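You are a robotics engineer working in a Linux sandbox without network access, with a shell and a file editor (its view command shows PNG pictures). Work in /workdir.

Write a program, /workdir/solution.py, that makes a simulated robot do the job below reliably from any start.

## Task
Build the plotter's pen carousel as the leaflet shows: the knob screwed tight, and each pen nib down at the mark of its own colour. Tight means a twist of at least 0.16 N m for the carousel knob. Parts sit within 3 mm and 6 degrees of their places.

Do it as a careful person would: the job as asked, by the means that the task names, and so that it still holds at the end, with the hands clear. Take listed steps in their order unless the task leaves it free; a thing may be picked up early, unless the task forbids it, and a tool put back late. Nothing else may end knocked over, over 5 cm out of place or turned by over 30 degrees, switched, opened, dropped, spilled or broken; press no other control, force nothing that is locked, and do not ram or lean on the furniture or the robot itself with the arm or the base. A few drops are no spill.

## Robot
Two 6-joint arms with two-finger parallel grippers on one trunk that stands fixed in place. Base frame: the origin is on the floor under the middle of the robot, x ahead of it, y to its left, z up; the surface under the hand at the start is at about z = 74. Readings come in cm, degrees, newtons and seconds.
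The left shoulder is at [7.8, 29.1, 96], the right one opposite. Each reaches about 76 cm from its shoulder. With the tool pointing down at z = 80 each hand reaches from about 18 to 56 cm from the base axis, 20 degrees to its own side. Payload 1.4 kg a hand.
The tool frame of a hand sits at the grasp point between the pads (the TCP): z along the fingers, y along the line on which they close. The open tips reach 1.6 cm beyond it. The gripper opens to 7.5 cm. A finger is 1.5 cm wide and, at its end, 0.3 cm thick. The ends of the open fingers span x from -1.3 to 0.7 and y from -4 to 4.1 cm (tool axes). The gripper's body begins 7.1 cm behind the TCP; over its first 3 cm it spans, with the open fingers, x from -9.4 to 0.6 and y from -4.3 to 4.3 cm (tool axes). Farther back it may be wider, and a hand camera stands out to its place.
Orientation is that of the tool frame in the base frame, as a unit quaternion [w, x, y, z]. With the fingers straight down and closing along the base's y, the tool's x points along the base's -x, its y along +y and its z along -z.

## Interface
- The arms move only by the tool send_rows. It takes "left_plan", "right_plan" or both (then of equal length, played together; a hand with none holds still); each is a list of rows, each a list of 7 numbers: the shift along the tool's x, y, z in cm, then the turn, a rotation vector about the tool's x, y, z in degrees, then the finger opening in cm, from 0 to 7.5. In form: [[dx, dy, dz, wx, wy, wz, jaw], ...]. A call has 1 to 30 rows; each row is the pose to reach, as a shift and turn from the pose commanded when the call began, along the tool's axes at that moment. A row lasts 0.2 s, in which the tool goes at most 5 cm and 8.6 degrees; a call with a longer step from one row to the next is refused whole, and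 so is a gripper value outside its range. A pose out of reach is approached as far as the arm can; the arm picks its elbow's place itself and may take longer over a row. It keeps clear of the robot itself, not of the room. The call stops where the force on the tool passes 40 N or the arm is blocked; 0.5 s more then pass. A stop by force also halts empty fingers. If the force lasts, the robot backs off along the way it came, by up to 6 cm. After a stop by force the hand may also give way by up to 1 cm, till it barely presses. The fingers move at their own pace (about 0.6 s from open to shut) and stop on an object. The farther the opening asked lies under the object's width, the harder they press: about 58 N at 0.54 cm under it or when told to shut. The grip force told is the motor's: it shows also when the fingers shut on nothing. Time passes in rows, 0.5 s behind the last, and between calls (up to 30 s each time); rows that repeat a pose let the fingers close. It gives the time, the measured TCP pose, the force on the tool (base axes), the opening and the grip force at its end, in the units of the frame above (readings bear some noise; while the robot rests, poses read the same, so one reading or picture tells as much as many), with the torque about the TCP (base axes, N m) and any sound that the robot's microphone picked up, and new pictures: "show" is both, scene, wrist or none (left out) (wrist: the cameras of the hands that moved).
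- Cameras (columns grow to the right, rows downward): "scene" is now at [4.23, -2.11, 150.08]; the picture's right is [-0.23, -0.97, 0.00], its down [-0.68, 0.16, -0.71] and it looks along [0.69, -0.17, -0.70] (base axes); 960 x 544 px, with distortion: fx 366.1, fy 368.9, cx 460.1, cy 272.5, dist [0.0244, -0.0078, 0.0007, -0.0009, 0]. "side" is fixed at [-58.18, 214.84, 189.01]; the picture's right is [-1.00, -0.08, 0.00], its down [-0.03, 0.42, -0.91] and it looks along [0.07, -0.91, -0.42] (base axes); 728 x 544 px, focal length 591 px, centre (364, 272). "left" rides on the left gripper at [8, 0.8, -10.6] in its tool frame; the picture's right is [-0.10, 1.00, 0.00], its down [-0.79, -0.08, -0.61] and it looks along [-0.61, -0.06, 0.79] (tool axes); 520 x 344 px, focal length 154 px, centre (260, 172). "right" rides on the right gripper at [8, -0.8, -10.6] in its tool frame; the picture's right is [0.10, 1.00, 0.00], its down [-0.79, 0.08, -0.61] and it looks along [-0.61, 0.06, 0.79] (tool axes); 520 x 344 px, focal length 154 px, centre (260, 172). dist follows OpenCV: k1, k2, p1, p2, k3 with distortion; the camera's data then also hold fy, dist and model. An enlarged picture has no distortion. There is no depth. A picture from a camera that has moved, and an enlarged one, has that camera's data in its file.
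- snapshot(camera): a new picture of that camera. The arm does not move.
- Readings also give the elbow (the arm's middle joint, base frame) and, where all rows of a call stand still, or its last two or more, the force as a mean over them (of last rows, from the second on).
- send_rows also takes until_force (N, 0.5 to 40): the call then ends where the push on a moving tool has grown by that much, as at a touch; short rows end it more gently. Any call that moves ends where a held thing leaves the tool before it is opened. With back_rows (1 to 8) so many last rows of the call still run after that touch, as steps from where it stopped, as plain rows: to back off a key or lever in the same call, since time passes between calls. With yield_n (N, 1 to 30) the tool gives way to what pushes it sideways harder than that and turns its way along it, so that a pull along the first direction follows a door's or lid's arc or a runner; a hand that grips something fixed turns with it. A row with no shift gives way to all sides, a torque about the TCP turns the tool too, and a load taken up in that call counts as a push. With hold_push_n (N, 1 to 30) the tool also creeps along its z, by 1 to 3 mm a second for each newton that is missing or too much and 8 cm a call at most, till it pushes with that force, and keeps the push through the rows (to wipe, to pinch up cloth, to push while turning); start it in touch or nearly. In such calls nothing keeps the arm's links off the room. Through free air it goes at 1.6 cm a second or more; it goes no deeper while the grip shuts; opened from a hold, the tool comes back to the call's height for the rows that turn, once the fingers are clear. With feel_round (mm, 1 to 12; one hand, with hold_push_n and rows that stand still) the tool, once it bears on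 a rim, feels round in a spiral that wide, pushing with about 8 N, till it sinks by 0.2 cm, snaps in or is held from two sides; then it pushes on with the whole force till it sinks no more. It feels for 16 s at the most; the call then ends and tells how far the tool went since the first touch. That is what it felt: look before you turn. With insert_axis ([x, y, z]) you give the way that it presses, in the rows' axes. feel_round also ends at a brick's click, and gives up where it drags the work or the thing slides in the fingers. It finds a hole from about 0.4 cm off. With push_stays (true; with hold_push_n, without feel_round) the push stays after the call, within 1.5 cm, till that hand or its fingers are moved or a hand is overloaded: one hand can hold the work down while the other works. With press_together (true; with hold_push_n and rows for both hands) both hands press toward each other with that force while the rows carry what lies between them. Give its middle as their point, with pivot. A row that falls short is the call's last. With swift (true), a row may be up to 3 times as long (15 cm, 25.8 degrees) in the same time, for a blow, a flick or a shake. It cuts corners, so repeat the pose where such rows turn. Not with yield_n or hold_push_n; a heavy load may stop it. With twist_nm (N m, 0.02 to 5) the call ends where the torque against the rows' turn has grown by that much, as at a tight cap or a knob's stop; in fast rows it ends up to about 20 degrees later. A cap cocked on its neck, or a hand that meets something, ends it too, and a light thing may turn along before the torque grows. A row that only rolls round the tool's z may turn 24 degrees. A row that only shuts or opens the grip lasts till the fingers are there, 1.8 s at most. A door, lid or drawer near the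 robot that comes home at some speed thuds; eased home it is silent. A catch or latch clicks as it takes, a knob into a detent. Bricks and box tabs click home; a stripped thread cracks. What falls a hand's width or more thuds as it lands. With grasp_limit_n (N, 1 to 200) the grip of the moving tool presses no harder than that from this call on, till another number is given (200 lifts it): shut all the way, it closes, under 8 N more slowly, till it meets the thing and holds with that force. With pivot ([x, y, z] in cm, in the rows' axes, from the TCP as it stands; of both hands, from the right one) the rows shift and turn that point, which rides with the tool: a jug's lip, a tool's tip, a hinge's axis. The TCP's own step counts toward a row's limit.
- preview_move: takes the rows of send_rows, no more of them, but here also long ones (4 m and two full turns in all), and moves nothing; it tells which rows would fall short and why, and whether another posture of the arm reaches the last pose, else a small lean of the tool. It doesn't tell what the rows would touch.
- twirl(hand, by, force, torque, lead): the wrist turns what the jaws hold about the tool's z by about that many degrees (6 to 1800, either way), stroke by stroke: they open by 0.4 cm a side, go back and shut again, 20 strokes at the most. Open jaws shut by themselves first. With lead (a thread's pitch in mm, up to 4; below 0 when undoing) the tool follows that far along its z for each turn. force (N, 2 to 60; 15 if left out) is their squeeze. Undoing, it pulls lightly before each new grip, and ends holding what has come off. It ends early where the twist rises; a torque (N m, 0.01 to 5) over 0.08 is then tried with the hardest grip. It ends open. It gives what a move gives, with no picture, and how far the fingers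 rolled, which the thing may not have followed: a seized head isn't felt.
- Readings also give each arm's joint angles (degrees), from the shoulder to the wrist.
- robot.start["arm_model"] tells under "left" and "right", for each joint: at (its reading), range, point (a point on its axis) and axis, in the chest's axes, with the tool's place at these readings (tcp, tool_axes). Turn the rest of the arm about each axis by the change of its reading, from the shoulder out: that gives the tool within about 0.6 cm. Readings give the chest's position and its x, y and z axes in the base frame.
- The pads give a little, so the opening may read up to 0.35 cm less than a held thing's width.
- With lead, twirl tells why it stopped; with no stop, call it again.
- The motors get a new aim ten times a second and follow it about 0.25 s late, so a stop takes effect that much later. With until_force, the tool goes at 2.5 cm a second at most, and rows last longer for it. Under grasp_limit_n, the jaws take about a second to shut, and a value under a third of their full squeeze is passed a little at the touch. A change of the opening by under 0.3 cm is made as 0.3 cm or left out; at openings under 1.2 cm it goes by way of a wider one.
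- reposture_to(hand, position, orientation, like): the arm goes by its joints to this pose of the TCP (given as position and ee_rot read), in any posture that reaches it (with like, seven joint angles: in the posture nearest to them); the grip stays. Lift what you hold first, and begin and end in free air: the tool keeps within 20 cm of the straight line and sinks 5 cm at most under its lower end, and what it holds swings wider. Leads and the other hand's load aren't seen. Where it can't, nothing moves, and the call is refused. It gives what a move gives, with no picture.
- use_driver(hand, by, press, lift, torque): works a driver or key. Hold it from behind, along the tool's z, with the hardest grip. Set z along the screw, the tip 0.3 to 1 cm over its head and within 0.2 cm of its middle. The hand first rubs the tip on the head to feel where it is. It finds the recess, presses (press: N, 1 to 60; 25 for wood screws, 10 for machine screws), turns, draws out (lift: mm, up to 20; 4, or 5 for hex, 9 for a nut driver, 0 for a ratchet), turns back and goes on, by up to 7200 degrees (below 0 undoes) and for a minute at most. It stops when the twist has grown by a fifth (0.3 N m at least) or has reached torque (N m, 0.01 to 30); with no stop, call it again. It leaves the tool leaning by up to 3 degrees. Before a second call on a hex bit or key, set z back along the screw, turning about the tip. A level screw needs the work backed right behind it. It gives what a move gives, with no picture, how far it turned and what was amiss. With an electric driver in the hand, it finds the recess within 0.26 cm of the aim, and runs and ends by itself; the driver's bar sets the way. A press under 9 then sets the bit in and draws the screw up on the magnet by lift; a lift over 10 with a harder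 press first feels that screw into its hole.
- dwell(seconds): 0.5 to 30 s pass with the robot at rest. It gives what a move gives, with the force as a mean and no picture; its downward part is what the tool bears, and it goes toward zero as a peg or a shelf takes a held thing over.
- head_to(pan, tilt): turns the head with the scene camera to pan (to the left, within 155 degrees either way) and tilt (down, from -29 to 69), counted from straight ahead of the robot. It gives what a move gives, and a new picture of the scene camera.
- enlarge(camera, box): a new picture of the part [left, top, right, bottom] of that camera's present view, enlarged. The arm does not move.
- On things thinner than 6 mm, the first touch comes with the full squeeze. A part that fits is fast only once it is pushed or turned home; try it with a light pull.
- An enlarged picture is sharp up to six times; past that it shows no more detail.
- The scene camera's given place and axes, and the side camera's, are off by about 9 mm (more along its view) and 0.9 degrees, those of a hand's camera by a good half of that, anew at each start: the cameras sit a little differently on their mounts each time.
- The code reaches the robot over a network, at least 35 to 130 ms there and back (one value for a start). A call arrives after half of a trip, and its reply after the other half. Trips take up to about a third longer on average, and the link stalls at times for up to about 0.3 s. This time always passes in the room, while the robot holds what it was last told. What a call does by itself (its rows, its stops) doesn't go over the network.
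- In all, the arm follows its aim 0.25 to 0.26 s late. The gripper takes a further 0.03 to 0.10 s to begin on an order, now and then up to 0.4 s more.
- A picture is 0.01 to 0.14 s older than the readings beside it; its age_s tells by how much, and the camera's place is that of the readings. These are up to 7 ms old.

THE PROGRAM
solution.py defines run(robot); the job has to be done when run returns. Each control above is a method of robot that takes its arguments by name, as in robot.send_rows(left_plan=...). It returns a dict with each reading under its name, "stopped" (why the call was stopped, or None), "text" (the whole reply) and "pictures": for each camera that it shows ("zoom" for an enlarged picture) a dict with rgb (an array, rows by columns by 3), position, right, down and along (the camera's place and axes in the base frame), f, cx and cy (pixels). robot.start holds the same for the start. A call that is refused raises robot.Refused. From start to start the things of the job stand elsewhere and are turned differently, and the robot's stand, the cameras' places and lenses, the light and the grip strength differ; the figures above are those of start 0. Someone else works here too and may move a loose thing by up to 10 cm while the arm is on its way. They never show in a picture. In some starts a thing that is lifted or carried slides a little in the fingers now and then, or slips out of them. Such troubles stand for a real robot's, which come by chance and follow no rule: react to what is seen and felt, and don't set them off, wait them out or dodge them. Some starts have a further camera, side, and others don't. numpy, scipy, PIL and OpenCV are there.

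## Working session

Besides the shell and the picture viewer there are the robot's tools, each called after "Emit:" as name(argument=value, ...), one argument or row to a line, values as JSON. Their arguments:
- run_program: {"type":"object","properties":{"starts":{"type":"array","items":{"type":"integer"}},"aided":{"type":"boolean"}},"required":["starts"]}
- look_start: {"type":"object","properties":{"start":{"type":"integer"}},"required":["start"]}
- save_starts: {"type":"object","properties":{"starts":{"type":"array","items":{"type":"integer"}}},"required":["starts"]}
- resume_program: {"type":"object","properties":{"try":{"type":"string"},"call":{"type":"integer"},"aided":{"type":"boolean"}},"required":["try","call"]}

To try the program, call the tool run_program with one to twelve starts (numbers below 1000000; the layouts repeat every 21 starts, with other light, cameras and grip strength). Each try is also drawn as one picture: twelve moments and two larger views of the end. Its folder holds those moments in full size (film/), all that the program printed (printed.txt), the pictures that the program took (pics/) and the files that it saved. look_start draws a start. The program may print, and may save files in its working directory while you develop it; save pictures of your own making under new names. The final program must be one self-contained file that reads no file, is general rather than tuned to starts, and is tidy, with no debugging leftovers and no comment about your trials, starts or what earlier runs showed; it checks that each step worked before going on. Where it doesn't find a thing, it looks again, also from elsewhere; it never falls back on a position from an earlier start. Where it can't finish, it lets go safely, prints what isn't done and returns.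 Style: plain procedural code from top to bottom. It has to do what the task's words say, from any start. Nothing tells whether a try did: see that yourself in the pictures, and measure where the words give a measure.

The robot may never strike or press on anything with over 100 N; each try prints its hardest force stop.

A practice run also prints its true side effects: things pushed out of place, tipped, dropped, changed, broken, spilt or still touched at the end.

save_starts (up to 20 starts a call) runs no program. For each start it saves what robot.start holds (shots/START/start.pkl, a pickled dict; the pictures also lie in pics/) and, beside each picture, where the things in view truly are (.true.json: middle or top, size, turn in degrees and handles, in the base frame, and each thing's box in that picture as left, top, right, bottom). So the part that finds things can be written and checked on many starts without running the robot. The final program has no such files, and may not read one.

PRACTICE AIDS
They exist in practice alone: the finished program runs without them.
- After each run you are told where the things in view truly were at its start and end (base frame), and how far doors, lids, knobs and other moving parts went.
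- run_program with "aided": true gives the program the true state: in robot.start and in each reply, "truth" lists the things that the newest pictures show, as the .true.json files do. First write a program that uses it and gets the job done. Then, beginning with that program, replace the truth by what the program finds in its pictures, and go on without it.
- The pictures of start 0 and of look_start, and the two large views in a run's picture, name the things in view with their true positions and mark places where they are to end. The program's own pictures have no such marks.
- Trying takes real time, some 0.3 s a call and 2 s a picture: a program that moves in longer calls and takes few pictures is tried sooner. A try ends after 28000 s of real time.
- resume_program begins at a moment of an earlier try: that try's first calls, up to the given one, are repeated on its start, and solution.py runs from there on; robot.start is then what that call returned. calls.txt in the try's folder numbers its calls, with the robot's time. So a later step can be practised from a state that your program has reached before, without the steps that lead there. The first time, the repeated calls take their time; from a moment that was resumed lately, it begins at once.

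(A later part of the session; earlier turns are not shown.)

```bash
cd /workdir && ls && wc -l src/*.py && cat src/a_geometry.py
```

```text
build.sh
camcorr.pkl
devlib.py
eng.py
feas.py
fitbase.py
fitparts.py
kin.py
lg
lib.py
mm.py
old
pics
runs
shots
solution.py
src
start0
t_fing.py
t_head.py
t_like.py
tab.py
  248 src/a_geometry.py
  252 src/b_vision.py
  343 src/c_robot.py
  212 src/d_job.py
   68 src/dev.py
   14 src/x1.py
   29 src/x2.py
 1166 total
"""Builds the pen carousel: base, spacer tube, guide disc, knob, eight pens.

Every part is located by fitting its known outline to the edges in a picture.
The head camera finds the parts; the hand cameras guide each grasp and each
insertion, because the arms' own readings are too coarse for that.
Lengths are in cm, angles in degrees, poses are 4 x 4 matrices.
"""
import cv2
import numpy as np
from numpy.linalg import inv, norm
from scipy.spatial.transform import Rotation

TABLE = 74.0
UP = np.array([0.0, 0.0, 1.0])
HANDS = ("left", "right")
SIDE = {"left": 1, "right": -1}

# The marks on the base, anticlockwise from above, and the leaflet's pen order.
MARKS = ("black", "red", "orange", "yellow", "green", "blue", "purple", "pink")
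PENS = ("red", "black", "yellow", "orange", "blue", "green", "pink", "purple")
TINT = {"red": (1, .26, .26), "orange": (1, .52, .17), "yellow": (1, .84, .24),
        "green": (.49, 1, .55), "blue": (.3, .54, 1), "purple": (.73, .49, 1),
        "pink": (1, .63, .76)}


# ---------------------------------------------------------------- geometry

def turn(vector):
    return Rotation.from_rotvec(np.asarray(vector, float), degrees=True).as_matrix()


def turn_vector(rotation):
    return Rotation.from_matrix(rotation).as_rotvec(degrees=True)


def spin(angle):
    return turn([0, 0, angle])


def swing(source, target):
    """The smallest rotation that takes one unit vector to another."""
    axis = np.cross(source, target)
    return turn(axis / (norm(axis) + 1e-12) * between(source, target))


def between(a, b):
    return np.degrees(np.arctan2(norm(np.cross(a, b)), np.dot(a, b)))


def bearing(vector):
    return np.degrees(np.arctan2(vector[1], vector[0]))


def polar(radius, angle):
    return radius * np.array([np.cos(np.radians(angle)), np.sin(np.radians(angle))])


def pose(rotation=np.eye(3), position=(0, 0, 0)):
    result = np.eye(4)
    result[:3, :3], result[:3, 3] = rotation, position
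    return result


def shift(vector):
    return pose(position=vector)


def rise(height):
    return shift([0, 0, height])


def about(rotation, point):
    return pose(rotation, point - rotation @ point)


def apply(transform, points):
    return np.asarray(points, float) @ transform[:3, :3].T + transform[:3, 3]


def blend(start, end, share):
    vector = turn_vector(start[:3, :3].T @ end[:3, :3])
    return pose(start[:3, :3] @ turn(share * vector),
                start[:3, 3] + share * (end[:3, 3] - start[:3, 3]))


def gap(start, end):
    """Distance and angle between two poses."""
    return norm(end[:3, 3] - start[:3, 3]), norm(turn_vector(start[:3, :3].T @ end[:3, :3]))


# ------------------------------------------------------------------ shapes
# A shape has edges (points with their directions), round walls whose flanks
# depend on the view, and upright prisms (solids less holes) that hide things.

def ring(radius, z, at=(0, 0), start=0, end=360):
    count = max(5, int((end - start) / 360 * (8 + 14 * radius)))
    angle = np.radians(start + (end - start) * (np.arange(count) + .5) / count)
    cos, sin, zero = np.cos(angle), np.sin(angle), np.zeros(count)
    return np.stack([at[0] + radius * cos, at[1] + radius * sin, z + zero, -sin, cos, zero], 1)


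def line(start, end, density=3):
    way = np.subtract(end, start)
    count = max(3, int(norm(way) * density))
    points = start + way * (np.arange(count)[:, None] + .5) / count
    return np.hstack([points, np.tile(way / norm(way), (count, 1))])


def square(half, z, density=3):
    corners = [(half, half, z), (-half, half, z), (-half, -half, z), (half, -half, z)]
    return np.vstack([line(corners[i - 1], corners[i], density) for i in range(4)])


def rod(radius, low, high, at=(0, 0)):
    return (*at, radius, 0, low, high)


def block(half_x, half_y, low, high, at=(0, 0)):
    return (*at, half_x, half_y, low, high)


def shape(solids, holes=(), edges=(), walls=(), grip=0.0, width=0.0):
    solids = np.array(solids, float)
    hull = []
    for x, y, half_x, half_y, low, high in solids:
        if half_y:
            rim = [(a * half_x, b * half_y) for a in (-1, 1) for b in (-1, 1)]
        else:
            rim = [polar(half_x, angle) for angle in range(0, 360, 30)]
        hull += [(x + a, y + b, z) for a, b in rim for z in (low, high)]
    return {"solids": solids, "holes": np.array(holes, float).reshape(-1, 6),
            "edges": np.vstack([np.zeros((0, 6)), *edges]), "walls": walls,
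            "hull": np.array(hull), "middle": np.array([0, 0, solids[:, 5].max() / 2]),
            "grip": grip, "width": width}


def mark_angle(colour):
    return -67.5 + 45 * MARKS.index(colour)


def base_edges():
    edges = [square(1, 1.4), square(1, 5.56), ring(.305, 7.28)]
    edges += [line((x, y, 1.4), (x, y, 5.56)) for x in (-1, 1) for y in (-1, 1)]
    for colour, cup in zip(MARKS, CUPS):
        ends = mark_angle(colour) - 14.4, mark_angle(colour) + 14.4
        edges += [ring(.943, 2.48, cup), ring(.646, 2.48, cup), ring(.943, 1.4, cup)]
        edges += [ring(radius, z, (0, 0), *ends)
                  for radius, z in ((5.5, 1.4), (6.67, 1.4), (6.8, 1.265), (6.8, .155))]
        edges += [line((*polar(5.5, end), 1.4), (*polar(6.67, end), 1.4)) for end in ends]
    return edges


def finger_edges():
    """The outline of the two open fingertips, in the tool's frame."""
    inner = np.array([(.55, 3.75, 1.55), (-.55, 3.75, 1.55), (-1.49, 3.75, .56), (-2.55, 3.75, -.9)])
    pairs = [*zip(inner, inner[1:]), (np.array([.55, 4.02, 1.55]), np.array([.57, 4.34, -.4]))]
    return [line(a * (1, side, 1), b * (1, side, 1), 7) for a, b in pairs for side in (-1, 1)]


CUPS = [polar(4.4, mark_angle(colour)) for colour in MARKS]
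SHAPES = {
    "base": shape(
        [rod(6.8, 0, 1.4), block(1, 1, 1.4, 5.7), rod(.385, 5.7, 7.25)]
        + [rod(.943, 1.4, 2.48, cup) for cup in CUPS],
        edges=base_edges(),
        walls=[(cup, .943, 1.4, .943, 2.48) for cup in CUPS] + [((0, 0), .385, 6.1, .385, 7.1)],
        grip=4.4, width=2.0),
    "tube": shape(
        [rod(1.8, .08, 2.72), rod(1.7, 0, 2.8)], [rod(1.5, 0, 2.8)],
        [ring(radius, z) for radius, depth in ((1.8, .08), (1.72, 0), (1.55, 0), (1.48, .07))
         for z in (depth, 2.8 - depth)],
        [((0, 0), 1.8, .1, 1.8, 2.7)], grip=1.9, width=3.6),
    "disc": shape(
        [rod(5.5, 0, .6), rod(1.8, .6, 1.8)],
        [block(1.025, 1.025, 0, 1.8)] + [rod(.66, 0, .6, cup) for cup in CUPS],
        [ring(5.5, .6), ring(5.5, 0), ring(1.8, 1.8), ring(1.8, .6), square(1.025, 1.8, 6)]
        + [ring(.66, z, cup) for cup in CUPS for z in (0, .6)],
        [((0, 0), 1.8, .6, 1.8, 1.8)], grip=1.65, width=3.6),
    "knob": shape(
        [rod(1.0, 0, 1.3), rod(1.52, 1.3, 2.36)], [rod(.41, 0, 2.4)],
        [ring(1.45, 2.4), ring(.41, 2.4), ring(1.52, 1.3), ring(1.0, 0), ring(.41, 0)],
        [((0, 0), 1.55, 1.3, 1.55, 2.25), ((0, 0), 1.0, 0, 1.0, 1.3)], grip=1.9, width=3.1),
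    "pen": shape(
        [rod(.2, 0, .5), rod(.6, .5, 6.53), rod(.83, 3.3, 3.6)], (),
        [ring(.55, 6.6), ring(.6, 4.2), ring(.83, 3.6), ring(.83, 3.3)],
        [((0, 0), .6, 3.7, .6, 6.45), ((0, 0), .6, .7, .6, 3.2)], grip=5.6, width=1.2),
    "fingers": shape([rod(.1, 0, .1)], edges=finger_edges()),
    "rack": shape([block(2, 9.3, .8, 5.2), block(9.5, 10, 0, .8, (6.5, 0))]),
}


def shape_of(name):
    return SHAPES["pen" if name in PENS else name.split()[-1]]


def flanks(wall, eye):
    """The two lines along which a round wall turns away from the eye."""
    at, radius_low, low, radius_high, high = wall
    toward = eye[:2] - at
    radius = radius_low + (radius_high - radius_low) * (eye[2] - low) / (high - low)
    spread = np.degrees(np.arccos(np.clip(radius / (norm(toward) + 1e-9), -1, 1)))
    return [line((*(at + polar(radius_low, angle)), low), (*(at + polar(radius_high, angle)), high), 5)
            for angle in (bearing(toward) - spread, bearing(toward) + spread)]


def passage(prisms, points, eye, grow):
    """Where the lines from the points (0) to the eye (1) enter and leave each prism."""
    way = (eye - points + 1e-9)[:, None]
    start = points[:, None, :2] - prisms[:, :2]
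    half = prisms[:, 2:4] + grow
    levels = (prisms[:, 4:] + (-grow, grow) - points[:, None, 2:]) / way[..., 2:]
    a, b = (way[..., :2] ** 2).sum(2), (start * way[..., :2]).sum(2)
    root = np.sqrt(np.maximum(b * b - a * ((start ** 2).sum(2) - half[:, 0] ** 2), 0))
    faces = np.stack([(-half - start) / way[..., :2], (half - start) / way[..., :2]])
    is_round = prisms[:, 3] == 0
    enter = np.where(is_round, (-b - root) / a, faces.min(0).max(2))
    leave = np.where(is_round, (-b + root) / a, faces.max(0).min(2))
    return np.maximum(enter, levels.min(2)).clip(0), np.minimum(leave, levels.max(2)).clip(None, 1)


def hidden_by(name, place, points, eye, grow):
    """Which of the points the named thing hides from the eye."""
    local = inv(place)
    points, eye, form = apply(local, points), apply(local, eye), shape_of(name)
    enter, leave = passage(form["solids"], points, eye, grow)
    hole_enter, hole_leave = passage(form["holes"], points, eye, .03)
    through = (hole_enter[:, None] <= enter[..., None]) & (hole_leave[:, None] >= leave[..., None])
    return ((leave > enter) & ~through.any(2)).any(1)


def distance_to(name, place, points):
    """Distance from each point to the named thing."""
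    solids = shape_of(name)["solids"]
    local = apply(inv(place), points)[..., None, :]
    across = np.abs(local[..., :2] - solids[:, :2])
    flat = np.where(solids[:, 3] == 0, (norm(across, axis=-1) - solids[:, 2]).clip(0),
                    norm((across - solids[:, 2:4]).clip(0), axis=-1))
    above = np.maximum(solids[:, 4] - local[..., 2], local[..., 2] - solids[:, 5]).clip(0)
    return np.hypot(flat, above).min(-1)


def middle(name, place):
    return apply(place, shape_of(name)["middle"])


def hull(name, place):
    return apply(place, shape_of(name)["hull"])
```

```bash
cd /workdir && cat src/b_vision.py
```

```text
# ------------------------------------------------------- fitting to pictures
# A scene maps the names of things to their poses.

def prepare(shot, view):
    """A picture with its camera's pose, ready for fitting."""
    rgb = shot["rgb"].astype(np.float32)
    return {"rgb": cv2.GaussianBlur(rgb, (0, 0), .7), "view": view, "f": shot["f"],
            "centre": np.array([shot["cx"], shot["cy"]]), "size": np.array(rgb.shape[1::-1]),
            "free": np.ones(rgb.shape[:2], np.uint8), "grain": {}}


def project(picture, points):
    local = apply(inv(picture["view"]), points)
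    return picture["centre"] + picture["f"] * local[..., :2] / local[..., 2:].clip(.5)


def ray(picture, pixel):
    way = picture["view"][:3, :3] @ [*((pixel - picture["centre"]) / picture["f"]), 1]
    return way / norm(way)


def sample(image, pixels):
    pixels = np.atleast_2d(pixels - .5).astype(np.float32)
    grid = pixels.reshape(len(pixels), -1, 2)
    values = cv2.remap(image, grid[..., 0], grid[..., 1], cv2.INTER_LINEAR,
                       borderMode=cv2.BORDER_REPLICATE)
    return values.reshape(pixels.shape[:-1] + image.shape[2:])


def paint_out(mask, pixels, value, margin=0):
    outline = cv2.convexHull(pixels.clip(-5000, 5000).astype(np.int32))
    cv2.fillConvexPoly(mask, outline, value)
    if margin:
        cv2.polylines(mask, [outline], True, value, 2 * margin)


def grain(picture, scale):
    """The edges' directions, as cosine and sine of the double angle, at a reduced scale."""
    if scale not in picture["grain"]:
        image = cv2.resize(picture["rgb"], None, fx=1 / scale, fy=1 / scale,
                           interpolation=cv2.INTER_AREA)
        image = cv2.GaussianBlur(image, (0, 0), 1.2)
        dx, dy = (cv2.Sobel(image, cv2.CV_32F, *order) / 8 for order in ((1, 0), (0, 1)))
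        xx, yy, xy = (dx * dx).sum(2), (dy * dy).sum(2), (dx * dy).sum(2)
        picture["grain"][scale] = np.dstack([xx - yy, 2 * xy]) / (xx + yy + 12)[..., None]
    return picture["grain"][scale]


def doubled(normals):
    return np.stack([normals[:, 0] ** 2 - normals[:, 1] ** 2, 2 * normals[:, 0] * normals[:, 1]], 1)


def visible_edges(picture, scene, names):
    """Points on the edges of the named things that show, with pixels and pixel normals."""
    eye, edges = picture["view"][:3, 3], []
    for name in names:
        form, place = shape_of(name), scene[name]
        local_eye = apply(inv(place), eye)
        local = np.vstack([form["edges"]] + [f for w in form["walls"] for f in flanks(w, local_eye)])
        edges.append(np.hstack([apply(place, local[:, :3]), local[:, 3:] @ place[:3, :3].T]))
    edges = np.vstack(edges)
    pixels = project(picture, edges[:, :3])
    edges = edges[((pixels > 3) & (pixels < picture["size"] - 3)).all(1)]
    for name, place in scene.items():
        edges = edges[~hidden_by(name, place, edges[:, :3], eye, -.03 if name in names else .03)]
    pixels = project(picture, edges[:, :3])
    shown = picture["free"][pixels[:, 1].astype(int), pixels[:, 0].astype(int)] > 0
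    edges, pixels = edges[shown], pixels[shown]
    along = project(picture, edges[:, :3] + .01 * edges[:, 3:]) - pixels
    along /= norm(along, axis=1, keepdims=True) + 1e-12
    return edges[:, :3], pixels, np.stack([-along[:, 1], along[:, 0]], 1)


def nearest_edges(picture, pixels, normals, spread):
    """How far along each normal the likeliest edge lies, and how clear it is."""
    steps = np.arange(-3 * spread - 1, 3 * spread + 1.01, .5)
    lines = pixels[:, None] + normals[:, None] * steps[:, None]
    along = (normals[:, ::-1] * (-1, 1))[:, None]
    profile = sum(sample(picture["rgb"], lines + side * along) for side in (-1.5, 0, 1.5)) / 3
    slope, steps = norm(profile[:, 2:] - profile[:, :-2], axis=2), steps[2:-2]
    before, here, after = slope[:, :-2], slope[:, 1:-1], slope[:, 2:]
    merit = (here >= after) * (here > before) * here / (here + 12) * np.exp(-.5 * (steps / spread) ** 2)
    best = np.arange(len(pixels)), merit.argmax(1)
    before, here, after = before[best], here[best], after[best]
    vertex = .5 * (before - after) / np.minimum(before - 2 * here + after, -1e-6)
    offsets = steps[best[1]] + .5 * vertex.clip(-.5, .5)
    direction = sample(grain(picture, 1), pixels + normals * offsets[:, None])
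    parallel = (direction * doubled(normals)).sum(1) / (norm(direction, axis=1) + 1e-6)
    return offsets, (merit[best] > 0) * here ** 2 / (here ** 2 + 40) * parallel.clip(0)


def moved(scene, names, change):
    return {name: change @ place if name in names else place for name, place in scene.items()}


def refine(picture, scene, names, spread, slack):
    """The move of the named things that lays their edges on the picture's, and its score.

    Slack is how far they may plausibly have turned and shifted."""
    pivot, change = middle(names[0], scene[names[0]]), np.eye(4)
    axes, prior = picture["view"][:3, :3], np.repeat(slack, 3) ** -2.0
    for spread in np.geomspace(spread, 1, 6).tolist() + [1]:
        points, pixels, normals = visible_edges(picture, moved(scene, names, change), names)
        if len(points) < 15:
            return change, 0.0
        offsets, clarity = nearest_edges(picture, pixels, normals, spread)
        local, centre = apply(inv(picture["view"]), points), apply(change, pivot)
        inward = -(normals * local[:, :2]).sum(1) / local[:, 2]
        pull = np.column_stack([normals, inward]) * picture["f"] / local[:, 2:] @ axes.T
        effect = np.hstack([np.radians(np.cross(points - centre, pull)), pull])
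        so_far, step = np.hstack([turn_vector(change[:3, :3]), centre - pivot]), np.zeros(6)
        for _ in range(5):
            misses = offsets - effect @ step
            weights = clarity / (1 + (misses / (.7 * spread)) ** 2) ** 2 / spread ** 2
            step = np.linalg.solve(effect.T @ (effect * weights[:, None]) + np.diag(prior),
                                   effect.T @ (weights * offsets) - prior * so_far)
        change = shift(step[3:]) @ about(turn(step[:3]), centre) @ change
    matched = normals.T @ (normals * (clarity * np.exp(-.5 * misses ** 2))[:, None])
    return change, np.sqrt(abs(np.linalg.det(matched)) / np.linalg.det(normals.T @ normals + 5 * np.eye(2)))


def slide(picture, scene, names, reach, scale):
    """The shift across the view, up to reach, at which the outline matches best, and its score."""
    points, pixels, normals = visible_edges(picture, scene, names)
    if len(points) < 15:
        return np.eye(4), 0.0
    per_cm = picture["f"] / apply(inv(picture["view"]), points)[:, 2].mean() / scale
    span = int(reach * per_cm) + 1
    field = np.pad(grain(picture, scale), ((span, span + 1), (span, span + 1), (0, 0)))
    total = np.zeros((2 * span + 1, 2 * span + 1), np.float32)
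    for (u, v), (a, b) in zip((pixels / scale).astype(int), doubled(normals).astype(np.float32)):
        window = field[v:v + 2 * span + 1, u:u + 2 * span + 1]
        total += a * window[..., 0] + b * window[..., 1]
    across = (np.array(cv2.minMaxLoc(total)[3]) - span) / per_cm
    return shift(picture["view"][:3, :2] @ across), total.max() / (len(points) + 30)


def locate(picture, scene, names, guesses, reach, slack):
    """Tries each guessed move of the named things; gives the best fit and its score."""
    extent = np.ptp(project(picture, hull(names[0], scene[names[0]])), axis=0).max()
    scale = int(np.clip(round(extent / 110), 1, 4))
    rough = []
    for guess in guesses:
        across, score = slide(picture, moved(scene, names, guess), names, reach, scale)
        rough.append((score, across @ guess))
    fits = []
    for _, start in sorted(rough, key=lambda entry: -entry[0])[:3]:
        change, score = refine(picture, moved(scene, names, start), names, 2.5 * scale, slack)
        fits.append((change @ start, score))
    return max(fits, key=lambda fit: fit[1])


def likeness(rgb, grey, colour):
    """How much pixels look like a colour, from 0 to 1, given the table's grey."""
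    rgb = rgb / grey
    brightest, dimmest = rgb.max(-1) + 1e-3, rgb.min(-1)
    if colour == "black":
        return ((.7 - brightest) / .25).clip(0, 1) * (brightest - dimmest < .1)
    if colour == "white":
        return ((dimmest - 1.12) / .2).clip(0, 1)
    miss = ((rgb / brightest[..., None] - TINT[colour]) ** 2).sum(-1)
    return np.exp(-miss / .035) * (brightest / .35).clip(0, 1)


def table_grey(picture):
    rgb = picture["rgb"][::4, ::4].reshape(-1, 3)
    plain = rgb[(rgb.min(1) > .8 * rgb.max(1)) & (rgb.min(1) > 75)]
    return np.median(plain, 0) if len(plain) > 50 else np.full(3, 140.0)


def colour_match(picture, points, colour):
    colours = sample(picture["rgb"], project(picture, points))
    return likeness(colours, table_grey(picture), colour).mean()


def marks_match(picture, place):
    """How well the base's coloured marks agree with a pose of it."""
    return np.mean([colour_match(picture, apply(place, [(*polar(6.1, mark_angle(colour) + off), 1.4)
                                                        for off in (-7, 0, 7)]), colour)
                    for colour in MARKS])


def cap_match(picture, place, colour):
    return colour_match(picture, apply(place, [(0, 0, z) for z in np.linspace(4.7, 6, 6)]), colour)


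def attitudes(name):
    """The ways in which a part may be standing or lying."""
    if name in ("base", "disc"):
        return [spin(angle) for angle in np.arange(0, 45, 7.5)]
    tilts = {"tube": ((20, 8), (90, 16)), "knob": ((20, 6), (65, 16), (90, 16), (180, 1))}
    return [np.eye(3)] + [turn([*polar(tilt, 360 * i / count), 0])
                          for tilt, count in tilts.get(name, ((90, 30),)) for i in range(count)]


def recognise(picture, scene, name, point):
    """The pose of a part that lies near a point, and how sure that is."""
    scene = {**scene, name: shift(point - shape_of(name)["middle"])}
    guesses = [about(attitude, point) for attitude in attitudes(name)]
    change, score = locate(picture, scene, [name], guesses, 4 if name == "base" else 3, (10, 1.5))
    place = change @ scene[name]
    if name == "base":
        place = max((place @ pose(spin(45 * i)) for i in range(8)), key=lambda p: marks_match(picture, p))
        score *= marks_match(picture, place) > .4
    elif name == "disc":
        place = max((place, place @ pose(spin(45))),
                    key=lambda p: refine(picture, {**scene, name: p}, [name], 1, (1, .1))[1])
    elif name in PENS:
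        score *= cap_match(picture, place, name) > .3
    change, _ = refine(picture, {**scene, name: place}, [name], 2, (10, 1.5))
    return change @ place, score


def at_level(picture, pixel, z):
    eye, way = picture["view"][:3, 3], ray(picture, pixel)
    return eye + way * (z - eye[2]) / min(way[2], -.05)


def blobs(image, size):
    """How much each pixel is the middle of a bright spot of that size."""
    dy, dx = np.gradient(cv2.GaussianBlur(image.astype(np.float32), (0, 0), size))
    (yy, xy), xx = np.gradient(dy), np.gradient(dx, axis=1)
    return -(xx + yy) / 2 - np.hypot((xx - yy) / 2, xy)


def candidates(picture, scene, name, area):
    """The pixels within an area that look most like a part, best first."""
    rgb, grey = picture["rgb"], table_grey(picture)
    per_cm = picture["f"] / norm(at_level(picture, picture["size"] / 2, TABLE) - picture["view"][:3, 3])
    size = per_cm * {"base": 4.5, "disc": 3.5, "tube": 1, "knob": 1.1}.get(name, .7)
    light = np.log(rgb / grey + .1)
    if name == "base":
        heat = np.prod([cv2.GaussianBlur(likeness(rgb, grey, colour), (0, 0), size)
                        for colour in ("red", "yellow", "green", "blue")], 0)
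    elif name in TINT:
        heat = blobs(likeness(rgb, grey, name), size)
    else:
        heat = blobs(light.max(2) + light.min(2) if name == "knob" else -light.max(2), size)
    weight = np.zeros(heat.shape, np.float32)
    paint_out(weight, project(picture, area), 1)
    for other, place in scene.items():
        if "rack" not in other:
            paint_out(weight, project(picture, hull(other, place)), .1, int(.5 * per_cm))
    heat = heat * weight * picture["free"]
    for _ in range(14 if name == "tube" else 6):
        _, peak, _, pixel = cv2.minMaxLoc(heat)
        if peak <= 0:
            return
        yield np.array(pixel) + .5
        cv2.circle(heat, pixel, int(2.5 * per_cm + size), 0, -1)
```

```bash
cd /workdir && cat src/c_robot.py
```

```text
# --------------------------------------------------------------- the robot

state = {}      # the robot, its lenses, the head's view and its last overview
readings = {}   # the robot's newest readings
arms = {}       # for each hand: its calibration, its jaw and what it holds
scene = {}      # where each thing is
seated = []     # the base and the parts that sit on it

PAD = np.array([0, 0, .9])      # the point between the fingertips that takes a part
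FINGER = [(.55, 1.55, .3), (-.55, 1.55, .3), (-1.5, .6, .4), (.6, -.4, .6), (-2.6, -.9, .6),
          (.6, -3.4, 1.9), (-5.6, -3.5, .6), (.6, -6, 2.8), (-9.4, -5.4, 1), (-9.4, -7, 2.8)]


def call(control, **arguments):
    reply = getattr(state["robot"], control)(**arguments)
    readings.update(reply)
    follow_hands()
    return reply


def follow_hands():
    for hand, arm in arms.items():
        if arm["held"]:
            scene[arm["held"]] = tool_pose(hand) @ arm["hold"]


def read_pose(hand):
    w, x, y, z = readings[hand + "_ee_rot"]
    return pose(Rotation.from_quat([x, y, z, w]).as_matrix(), readings[hand + "_position"])


def tool_pose(hand):
    """Where the tool is: its reading, with the error that its camera has shown."""
    return shift(arms[hand]["offset"]) @ read_pose(hand) @ pose(arms[hand]["twist"])


def as_read(hand, goal):
    return shift(-arms[hand]["offset"]) @ goal @ pose(arms[hand]["twist"].T)


def correct_tool(hand, change):
    true, read = change @ tool_pose(hand), read_pose(hand)
    arms[hand].update(offset=true[:3, 3] - read[:3, 3], twist=read[:3, :3].T @ true[:3, :3])
    follow_hands()


def pointing(heading, pitch):
    """A tool that points down, its fingertips pitched toward the heading."""
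    return spin(heading) @ turn([0, 180 - pitch, 0])


def outward(hand, point):
    return bearing(point[:2] - np.array([6, 30 * SIDE[hand]]))


def reachable(hand, goal):
    """Whether the arm's joints can take a pose with some travel to spare."""
    goal = as_read(hand, goal)
    wrist = apply(goal, (-4.4, 0, -16.63)) - (6, 30 * SIDE[hand], 96)
    local = spin(-bearing(wrist)) @ goal[:3, :3]
    pitch = np.degrees(np.arctan2(local[0, 2], local[2, 2])) % 360
    local = turn([0, -pitch, 0]) @ local
    sway = np.degrees(np.arctan2(-local[1, 2], local[2, 2]))
    roll = bearing((turn([-sway, 0, 0]) @ local)[:, 0])
    up, out = np.array([wrist[2], norm(wrist[:2]) - 2]) - polar(7.4, pitch)
    span = np.hypot(up, out)
    bend = np.degrees(np.arccos(np.clip((span ** 2 - 26.4 ** 2 - 25.22 ** 2) / (2 * 26.4 * 25.22), -1, 1)))
    shoulder = bearing((up, out)) - bearing((26.4, 0) + polar(25.22, bend))
    flex = pitch - shoulder - bend - 13.76
    return span < 50.6 and bend < 155 and shoulder > -80 and max(abs(flex), abs(sway), abs(roll) - 30) < 83


def finger_points(jaw, side):
    return np.array([(x, side * (jaw / 2 + out), z) for x, z, thick in FINGER for out in (0, thick)])


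def camera_points(hand):
    """The corners of the hand's camera and points on its stalk, in the tool's frame."""
    cube = [(a, b, c - 1.25) for a in (-1.25, 0, 1.25) for b in (-1.25, 1.25) for c in (-1.25, 1.25)]
    cube = apply(arms[hand]["mount"], cube)
    return np.vstack([cube, np.linspace((-1.4, 0, -12), cube.mean(0), 7)])


def clearance(points, ignore):
    """The least distance of the points from the things on the table and the tote to their left."""
    room = np.full(points.shape[:-1], 99.0)
    for name, place in scene.items():
        if name not in ignore:
            room = np.minimum(room, distance_to(name, place, points))
    if "left rack" in scene:
        beside = scene["left rack"][1, 3] + 15 - points[..., 1]
        room = np.minimum(room, np.maximum(beside, points[..., 2] - TABLE - 7))
    return room.min(-1)


def room_for(hand, goal, jaw, ignore):
    """The room round the fingers and the camera with the tool at a pose."""
    fingers = apply(goal, np.vstack([finger_points(jaw, -1), finger_points(jaw, 1)]))
    camera = apply(goal, camera_points(hand))
    beside = [name for name in ignore] + [name for name in scene if "rack" in name]
    return min(clearance(fingers, beside) + .5, clearance(fingers + UP * 2, ignore) + .5,
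               clearance(camera, ignore), camera[:, 2].min() - TABLE)


def glide(hand, goals, jaw=None, stride=3.0, **options):
    """Moves the tool through the poses, starting and ending gently."""
    arm, path, last = arms[hand], [], tool_pose(hand)
    arm["jaw"] = arm["jaw"] if jaw is None else jaw
    for goal in goals:
        distance, angle = gap(last, goal)
        count = int(np.ceil(max(distance / stride, angle / 5.2)))
        path += [blend(last, goal, (1 - np.cos(np.pi * (i + 1) / count)) / 2) for i in range(count)]
        last = goal
    path, origin = path + [last], read_pose(hand)
    for first in range(0, len(path), 30):
        steps = [inv(origin) @ as_read(hand, place) for place in path[first:first + 30]]
        rows = [[*step[:3, 3].tolist(), *turn_vector(step[:3, :3]).tolist(), float(arm["jaw"])]
                for step in steps]
        reply = call("send_rows", **{hand + "_plan": rows}, **options)
        if reply["stopped"]:
            return reply["stopped"]
        origin = origin @ steps[-1]
    return None


def move(hand, *goals, **options):
    stopped = glide(hand, goals, **options)
    if stopped:
        raise RuntimeError(f"the {hand} hand was stopped: {stopped}")


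def settle(hand, goal, **options):
    """Moves the tool to a pose and takes up what the soft joints leave over."""
    for _ in range(3):
        move(hand, goal, **options)
        distance, angle = gap(tool_pose(hand), goal)
        if distance < .15 and angle < .7:
            return


def travel(hand, goal, jaw=None):
    """Moves the tool to a pose by the lowest way that clears everything."""
    start, arm = tool_pose(hand), arms[hand]
    body = [finger_points(7.5, -1), finger_points(7.5, 1), camera_points(hand)]
    if arm["held"]:
        body.append(hull(arm["held"], arm["hold"]))
    for level in min(start[2, 3], goal[2, 3]) + np.arange(0, 20, 1.5):
        ends = [rise(max(0, level - end[2, 3])) @ end for end in (start, goal)]
        swept = np.vstack([apply(blend(*ends, share), np.vstack(body)) for share in np.linspace(0, 1, 40)])
        if clearance(swept, [arm["held"]]) > 1.8 and swept[:, 2].min() > TABLE + 1.5:
            break
    if level > start[2, 3]:
        move(hand, ends[0])
    move(hand, ends[1], goal, jaw=jaw)


def set_jaw(hand, jaw, **options):
    arms[hand]["jaw"] = jaw
    call("send_rows", **{hand + "_plan": [[0, 0, 0, 0, 0, 0, float(jaw)]] * 3}, **options)


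def park(hand):
    goal = pose(pointing(55 * SIDE[hand], 10), (19, 51 * SIDE[hand], 100))
    if gap(tool_pose(hand), goal)[0] > 4:
        travel(hand, goal)


# ----------------------------------------------------------------- looking

def camera_view(shot):
    axes = np.stack([shot["right"], shot["down"], shot["along"]], 1)
    return pose(Rotation.from_matrix(axes).as_matrix(), shot["position"])


def photograph(camera, points, margin):
    """An enlarged picture that holds the points, with a margin round them."""
    view = state["head"] if camera == "scene" else tool_pose(camera) @ arms[camera]["mount"]
    lens = dict(state["lenses"][camera], view=view)
    pixels, size = project(lens, points).clip(0, lens["size"]), lens["size"]
    spare = margin * lens["f"] / norm(points - view[:3, 3], axis=1).min()
    half = size * np.clip(((np.ptp(pixels, axis=0) / 2 + spare) / size).max(), 1 / 12, .5)
    centre = ((pixels.min(0) + pixels.max(0)) / 2).clip(half, size - half)
    box = np.hstack([centre - half, centre + half]).round().astype(int).tolist()
    picture = prepare(call("enlarge", camera=camera, box=box)["pictures"]["zoom"], view)
    if camera != "scene":
        for side in (-1, 1):
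            finger = apply(tool_pose(camera), finger_points(readings[camera + "_opening"], side))
            paint_out(picture["free"], project(picture, finger), 0, 3)
    return picture


def depth_guesses(picture, point, depths):
    way = point - picture["view"][:3, 3]
    return [shift(way / norm(way) * depth) for depth in depths]


def look_at(hand, names, reach, guess_turns=((0, 0, 0),)):
    """The move of the named things to where a hand's camera sees them, and its score."""
    picture = photograph(hand, hull(names[0], scene[names[0]]), reach + .3)
    point = middle(names[0], scene[names[0]])
    depths = np.linspace(-reach, reach, 1 + 2 * int(reach / .8))
    guesses = [deeper @ about(turn(vector), point) for vector in guess_turns
               for deeper in depth_guesses(picture, point, depths if len(depths) > 1 else [0])]
    change, score = locate(picture, scene, names, guesses, reach, (4, reach))
    if names[0] in PENS and cap_match(picture, change @ scene[names[0]], names[0]) < .15:
        score = 0
    return change, score


def calibrate_camera(hand):
    """Finds from the fingertips how the hand's camera sits on its mount."""
    for x, y, heading in ((31, 18, -55), (31, 26, -80), (33, 30, 0)):
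        travel(hand, pose(pointing(heading * SIDE[hand], 0), (x, y * SIDE[hand], TABLE + 13)), 7.5)
        fingers = {"fingers": tool_pose(hand)}
        picture = photograph(hand, apply(tool_pose(hand), SHAPES["fingers"]["edges"][:, :3]), 1.4)
        picture["free"][:] = 1
        guesses = depth_guesses(picture, tool_pose(hand)[:3, 3], np.arange(-1.75, 1.8, .25))
        change, score = locate(picture, fingers, ["fingers"], guesses, 1.5, (.3, .5))
        if score > .55:
            arms[hand]["mount"] = inv(tool_pose(hand)) @ inv(change) @ picture["view"]
            return
    raise RuntimeError(f"the {hand} camera does not show its fingertips")


def sight_base(hand, reach=1.0, yaws=(0,)):
    """Updates the carousel's place from a hand's camera, and the hand's tilt and height with it."""
    names = [name for name in seated if name in ("base", "disc")]
    change, score = look_at(hand, names, reach, [(0, 0, yaw) for yaw in yaws])
    if score < .4 and len(yaws) == 1:
        change, score = look_at(hand, names, 3, [(0, 0, yaw) for yaw in range(-18, 19, 6)])
    if score < .4:
        raise RuntimeError("the base is not where it was")
    seen = change @ scene["base"]
    level = rise(TABLE - seen[2, 3]) @ about(swing(seen[:3, 2], UP), seen[:3, 3])
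    scene.update(moved(scene, seated, level @ change))
    correct_tool(hand, level)


def calibrate_arm(hand):
    """Finds the error of a hand's readings by looking at the base that the head has placed."""
    before, centre = scene["base"], scene["base"][:3, 3]
    heading = outward(hand, centre)
    back = max(4, norm(centre[:2] - (6, 30 * SIDE[hand])) - 50)
    travel(hand, pose(pointing(heading, 25), (*(centre[:2] - polar(back, heading)), TABLE + 15)), 7.5)
    sight_base(hand, 4, (-6, -3, 0, 3, 6))
    change = before @ inv(scene["base"])
    if gap(before, scene["base"])[0] < 4.5:
        scene.update(moved(scene, seated, change))
        correct_tool(hand, change)


def sight_part(hand, name, reach):
    """Updates the place of a part, loose or held, from a hand's camera."""
    change, score = look_at(hand, [name], reach)
    if score < .4:
        leans = [(*polar(tilt, angle), 0) for tilt in (8, 18) for angle in range(0, 360, 60)]
        change, score = max((change, score), look_at(hand, [name], 2, [(0, 0, 0)] + leans),
                            key=lambda fit: fit[1])
    if score < .3:
        raise RuntimeError(f"the {title(name)} is not where it was")
    scene[name] = change @ scene[name]
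    if arms[hand]["held"] == name:
        arms[hand]["hold"] = inv(tool_pose(hand)) @ scene[name]


def title(name):
    return name + " pen" if name in PENS else name


def resting(picture, name, place):
    """Slides a pose along the line of sight until the part rests on what is under it."""
    lowest = hull(name, place)[:, 2].min()
    if name in PENS and place[2, 2] > .9:
        floor = TABLE + 1.9
    else:
        floor = TABLE if name == "base" else TABLE + .4
    way = middle(name, place) - picture["view"][:3, 3]
    place = shift(way * (floor - lowest) / way[2]) @ place
    if place[2, 2] > .995 and name != "disc" or name == "base":
        place = about(swing(place[:3, 2], UP), middle(name, place)) @ place
    return place


def search(camera, names):
    """Looks for the named parts all over a camera's view; gives those it did not find."""
    area = np.array([(24, -70, 76), (73, -70, 76), (73, 38, 76), (24, 38, 76)], float)
    overview, close_ups = photograph(camera, area, 2), []
    if camera == "scene":
        state["overview"] = overview
    for name in names:
        best = None, .33
        for pixel in candidates(overview, scene, name, area):
            point = at_level(overview, pixel, TABLE + (5.5 if name in PENS else 2))
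            fitting = [picture for picture in close_ups
                       if (abs(project(picture, point) / picture["size"] - .5) < (.36, .22)).all()]
            close_ups += [] if fitting else [photograph(camera, point[None], 9)]
            picture = (fitting or close_ups)[-1]
            place, score = recognise(picture, scene, name, point)
            if score > best[1]:
                best = resting(picture, name, place), score
            if score > .48:
                break
        if best[0] is not None:
            scene[name] = best[0]
    return [name for name in names if name not in scene]


def survey(names):
    """Finds the named parts anew, with the head turned this way and that."""
    for hand in HANDS:
        park(hand)
    for name in names:
        scene.pop(name, None)
    for pan, tilt in ((-12, 59), (-35, 55), (12, 55)):
        state["head"] = camera_view(call("head_to", pan=pan, tilt=tilt)["pictures"]["scene"])
        names = search("scene", names)
        if not names:
            return
    raise RuntimeError("not found: " + ", ".join(map(title, names)))


def place_racks():
    """Each rack, with its board behind it, lies under its row of four pens."""
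    feet = np.array(sorted((scene[name][:3, 3] for name in PENS), key=lambda foot: foot[1]))
    for hand, row in (("right", feet[:4]), ("left", feet[4:])):
        scene[hand + " rack"] = pose(spin(bearing(row[-1] - row[0]) - 90), (*row.mean(0)[:2], TABLE))


def free_spot(wish, radius, ignore):
    """The point nearest to a wish at which the table is bare for a radius around."""
    picture = state["overview"]
    rgb = picture["rgb"] / table_grey(picture)
    bare = (rgb.min(2) > .8 * rgb.max(2)) & (rgb.min(2) > .55)
    patch = np.array([(*polar(share * radius, angle), 0) for share in (.3, .7, 1) for angle in range(0, 360, 15)])
    steps = sorted(((x, y) for x in range(-8, 9) for y in range(-14, 15)), key=lambda step: np.hypot(*step))
    for step in steps:
        spot = np.array([*np.add(wish, step), TABLE])
        if (clearance(spot + patch, ignore) > 1
                and sample(bare.astype(np.float32), project(picture, spot + patch)).mean() > .85):
            return spot
    raise RuntimeError("no free room on the table")
```

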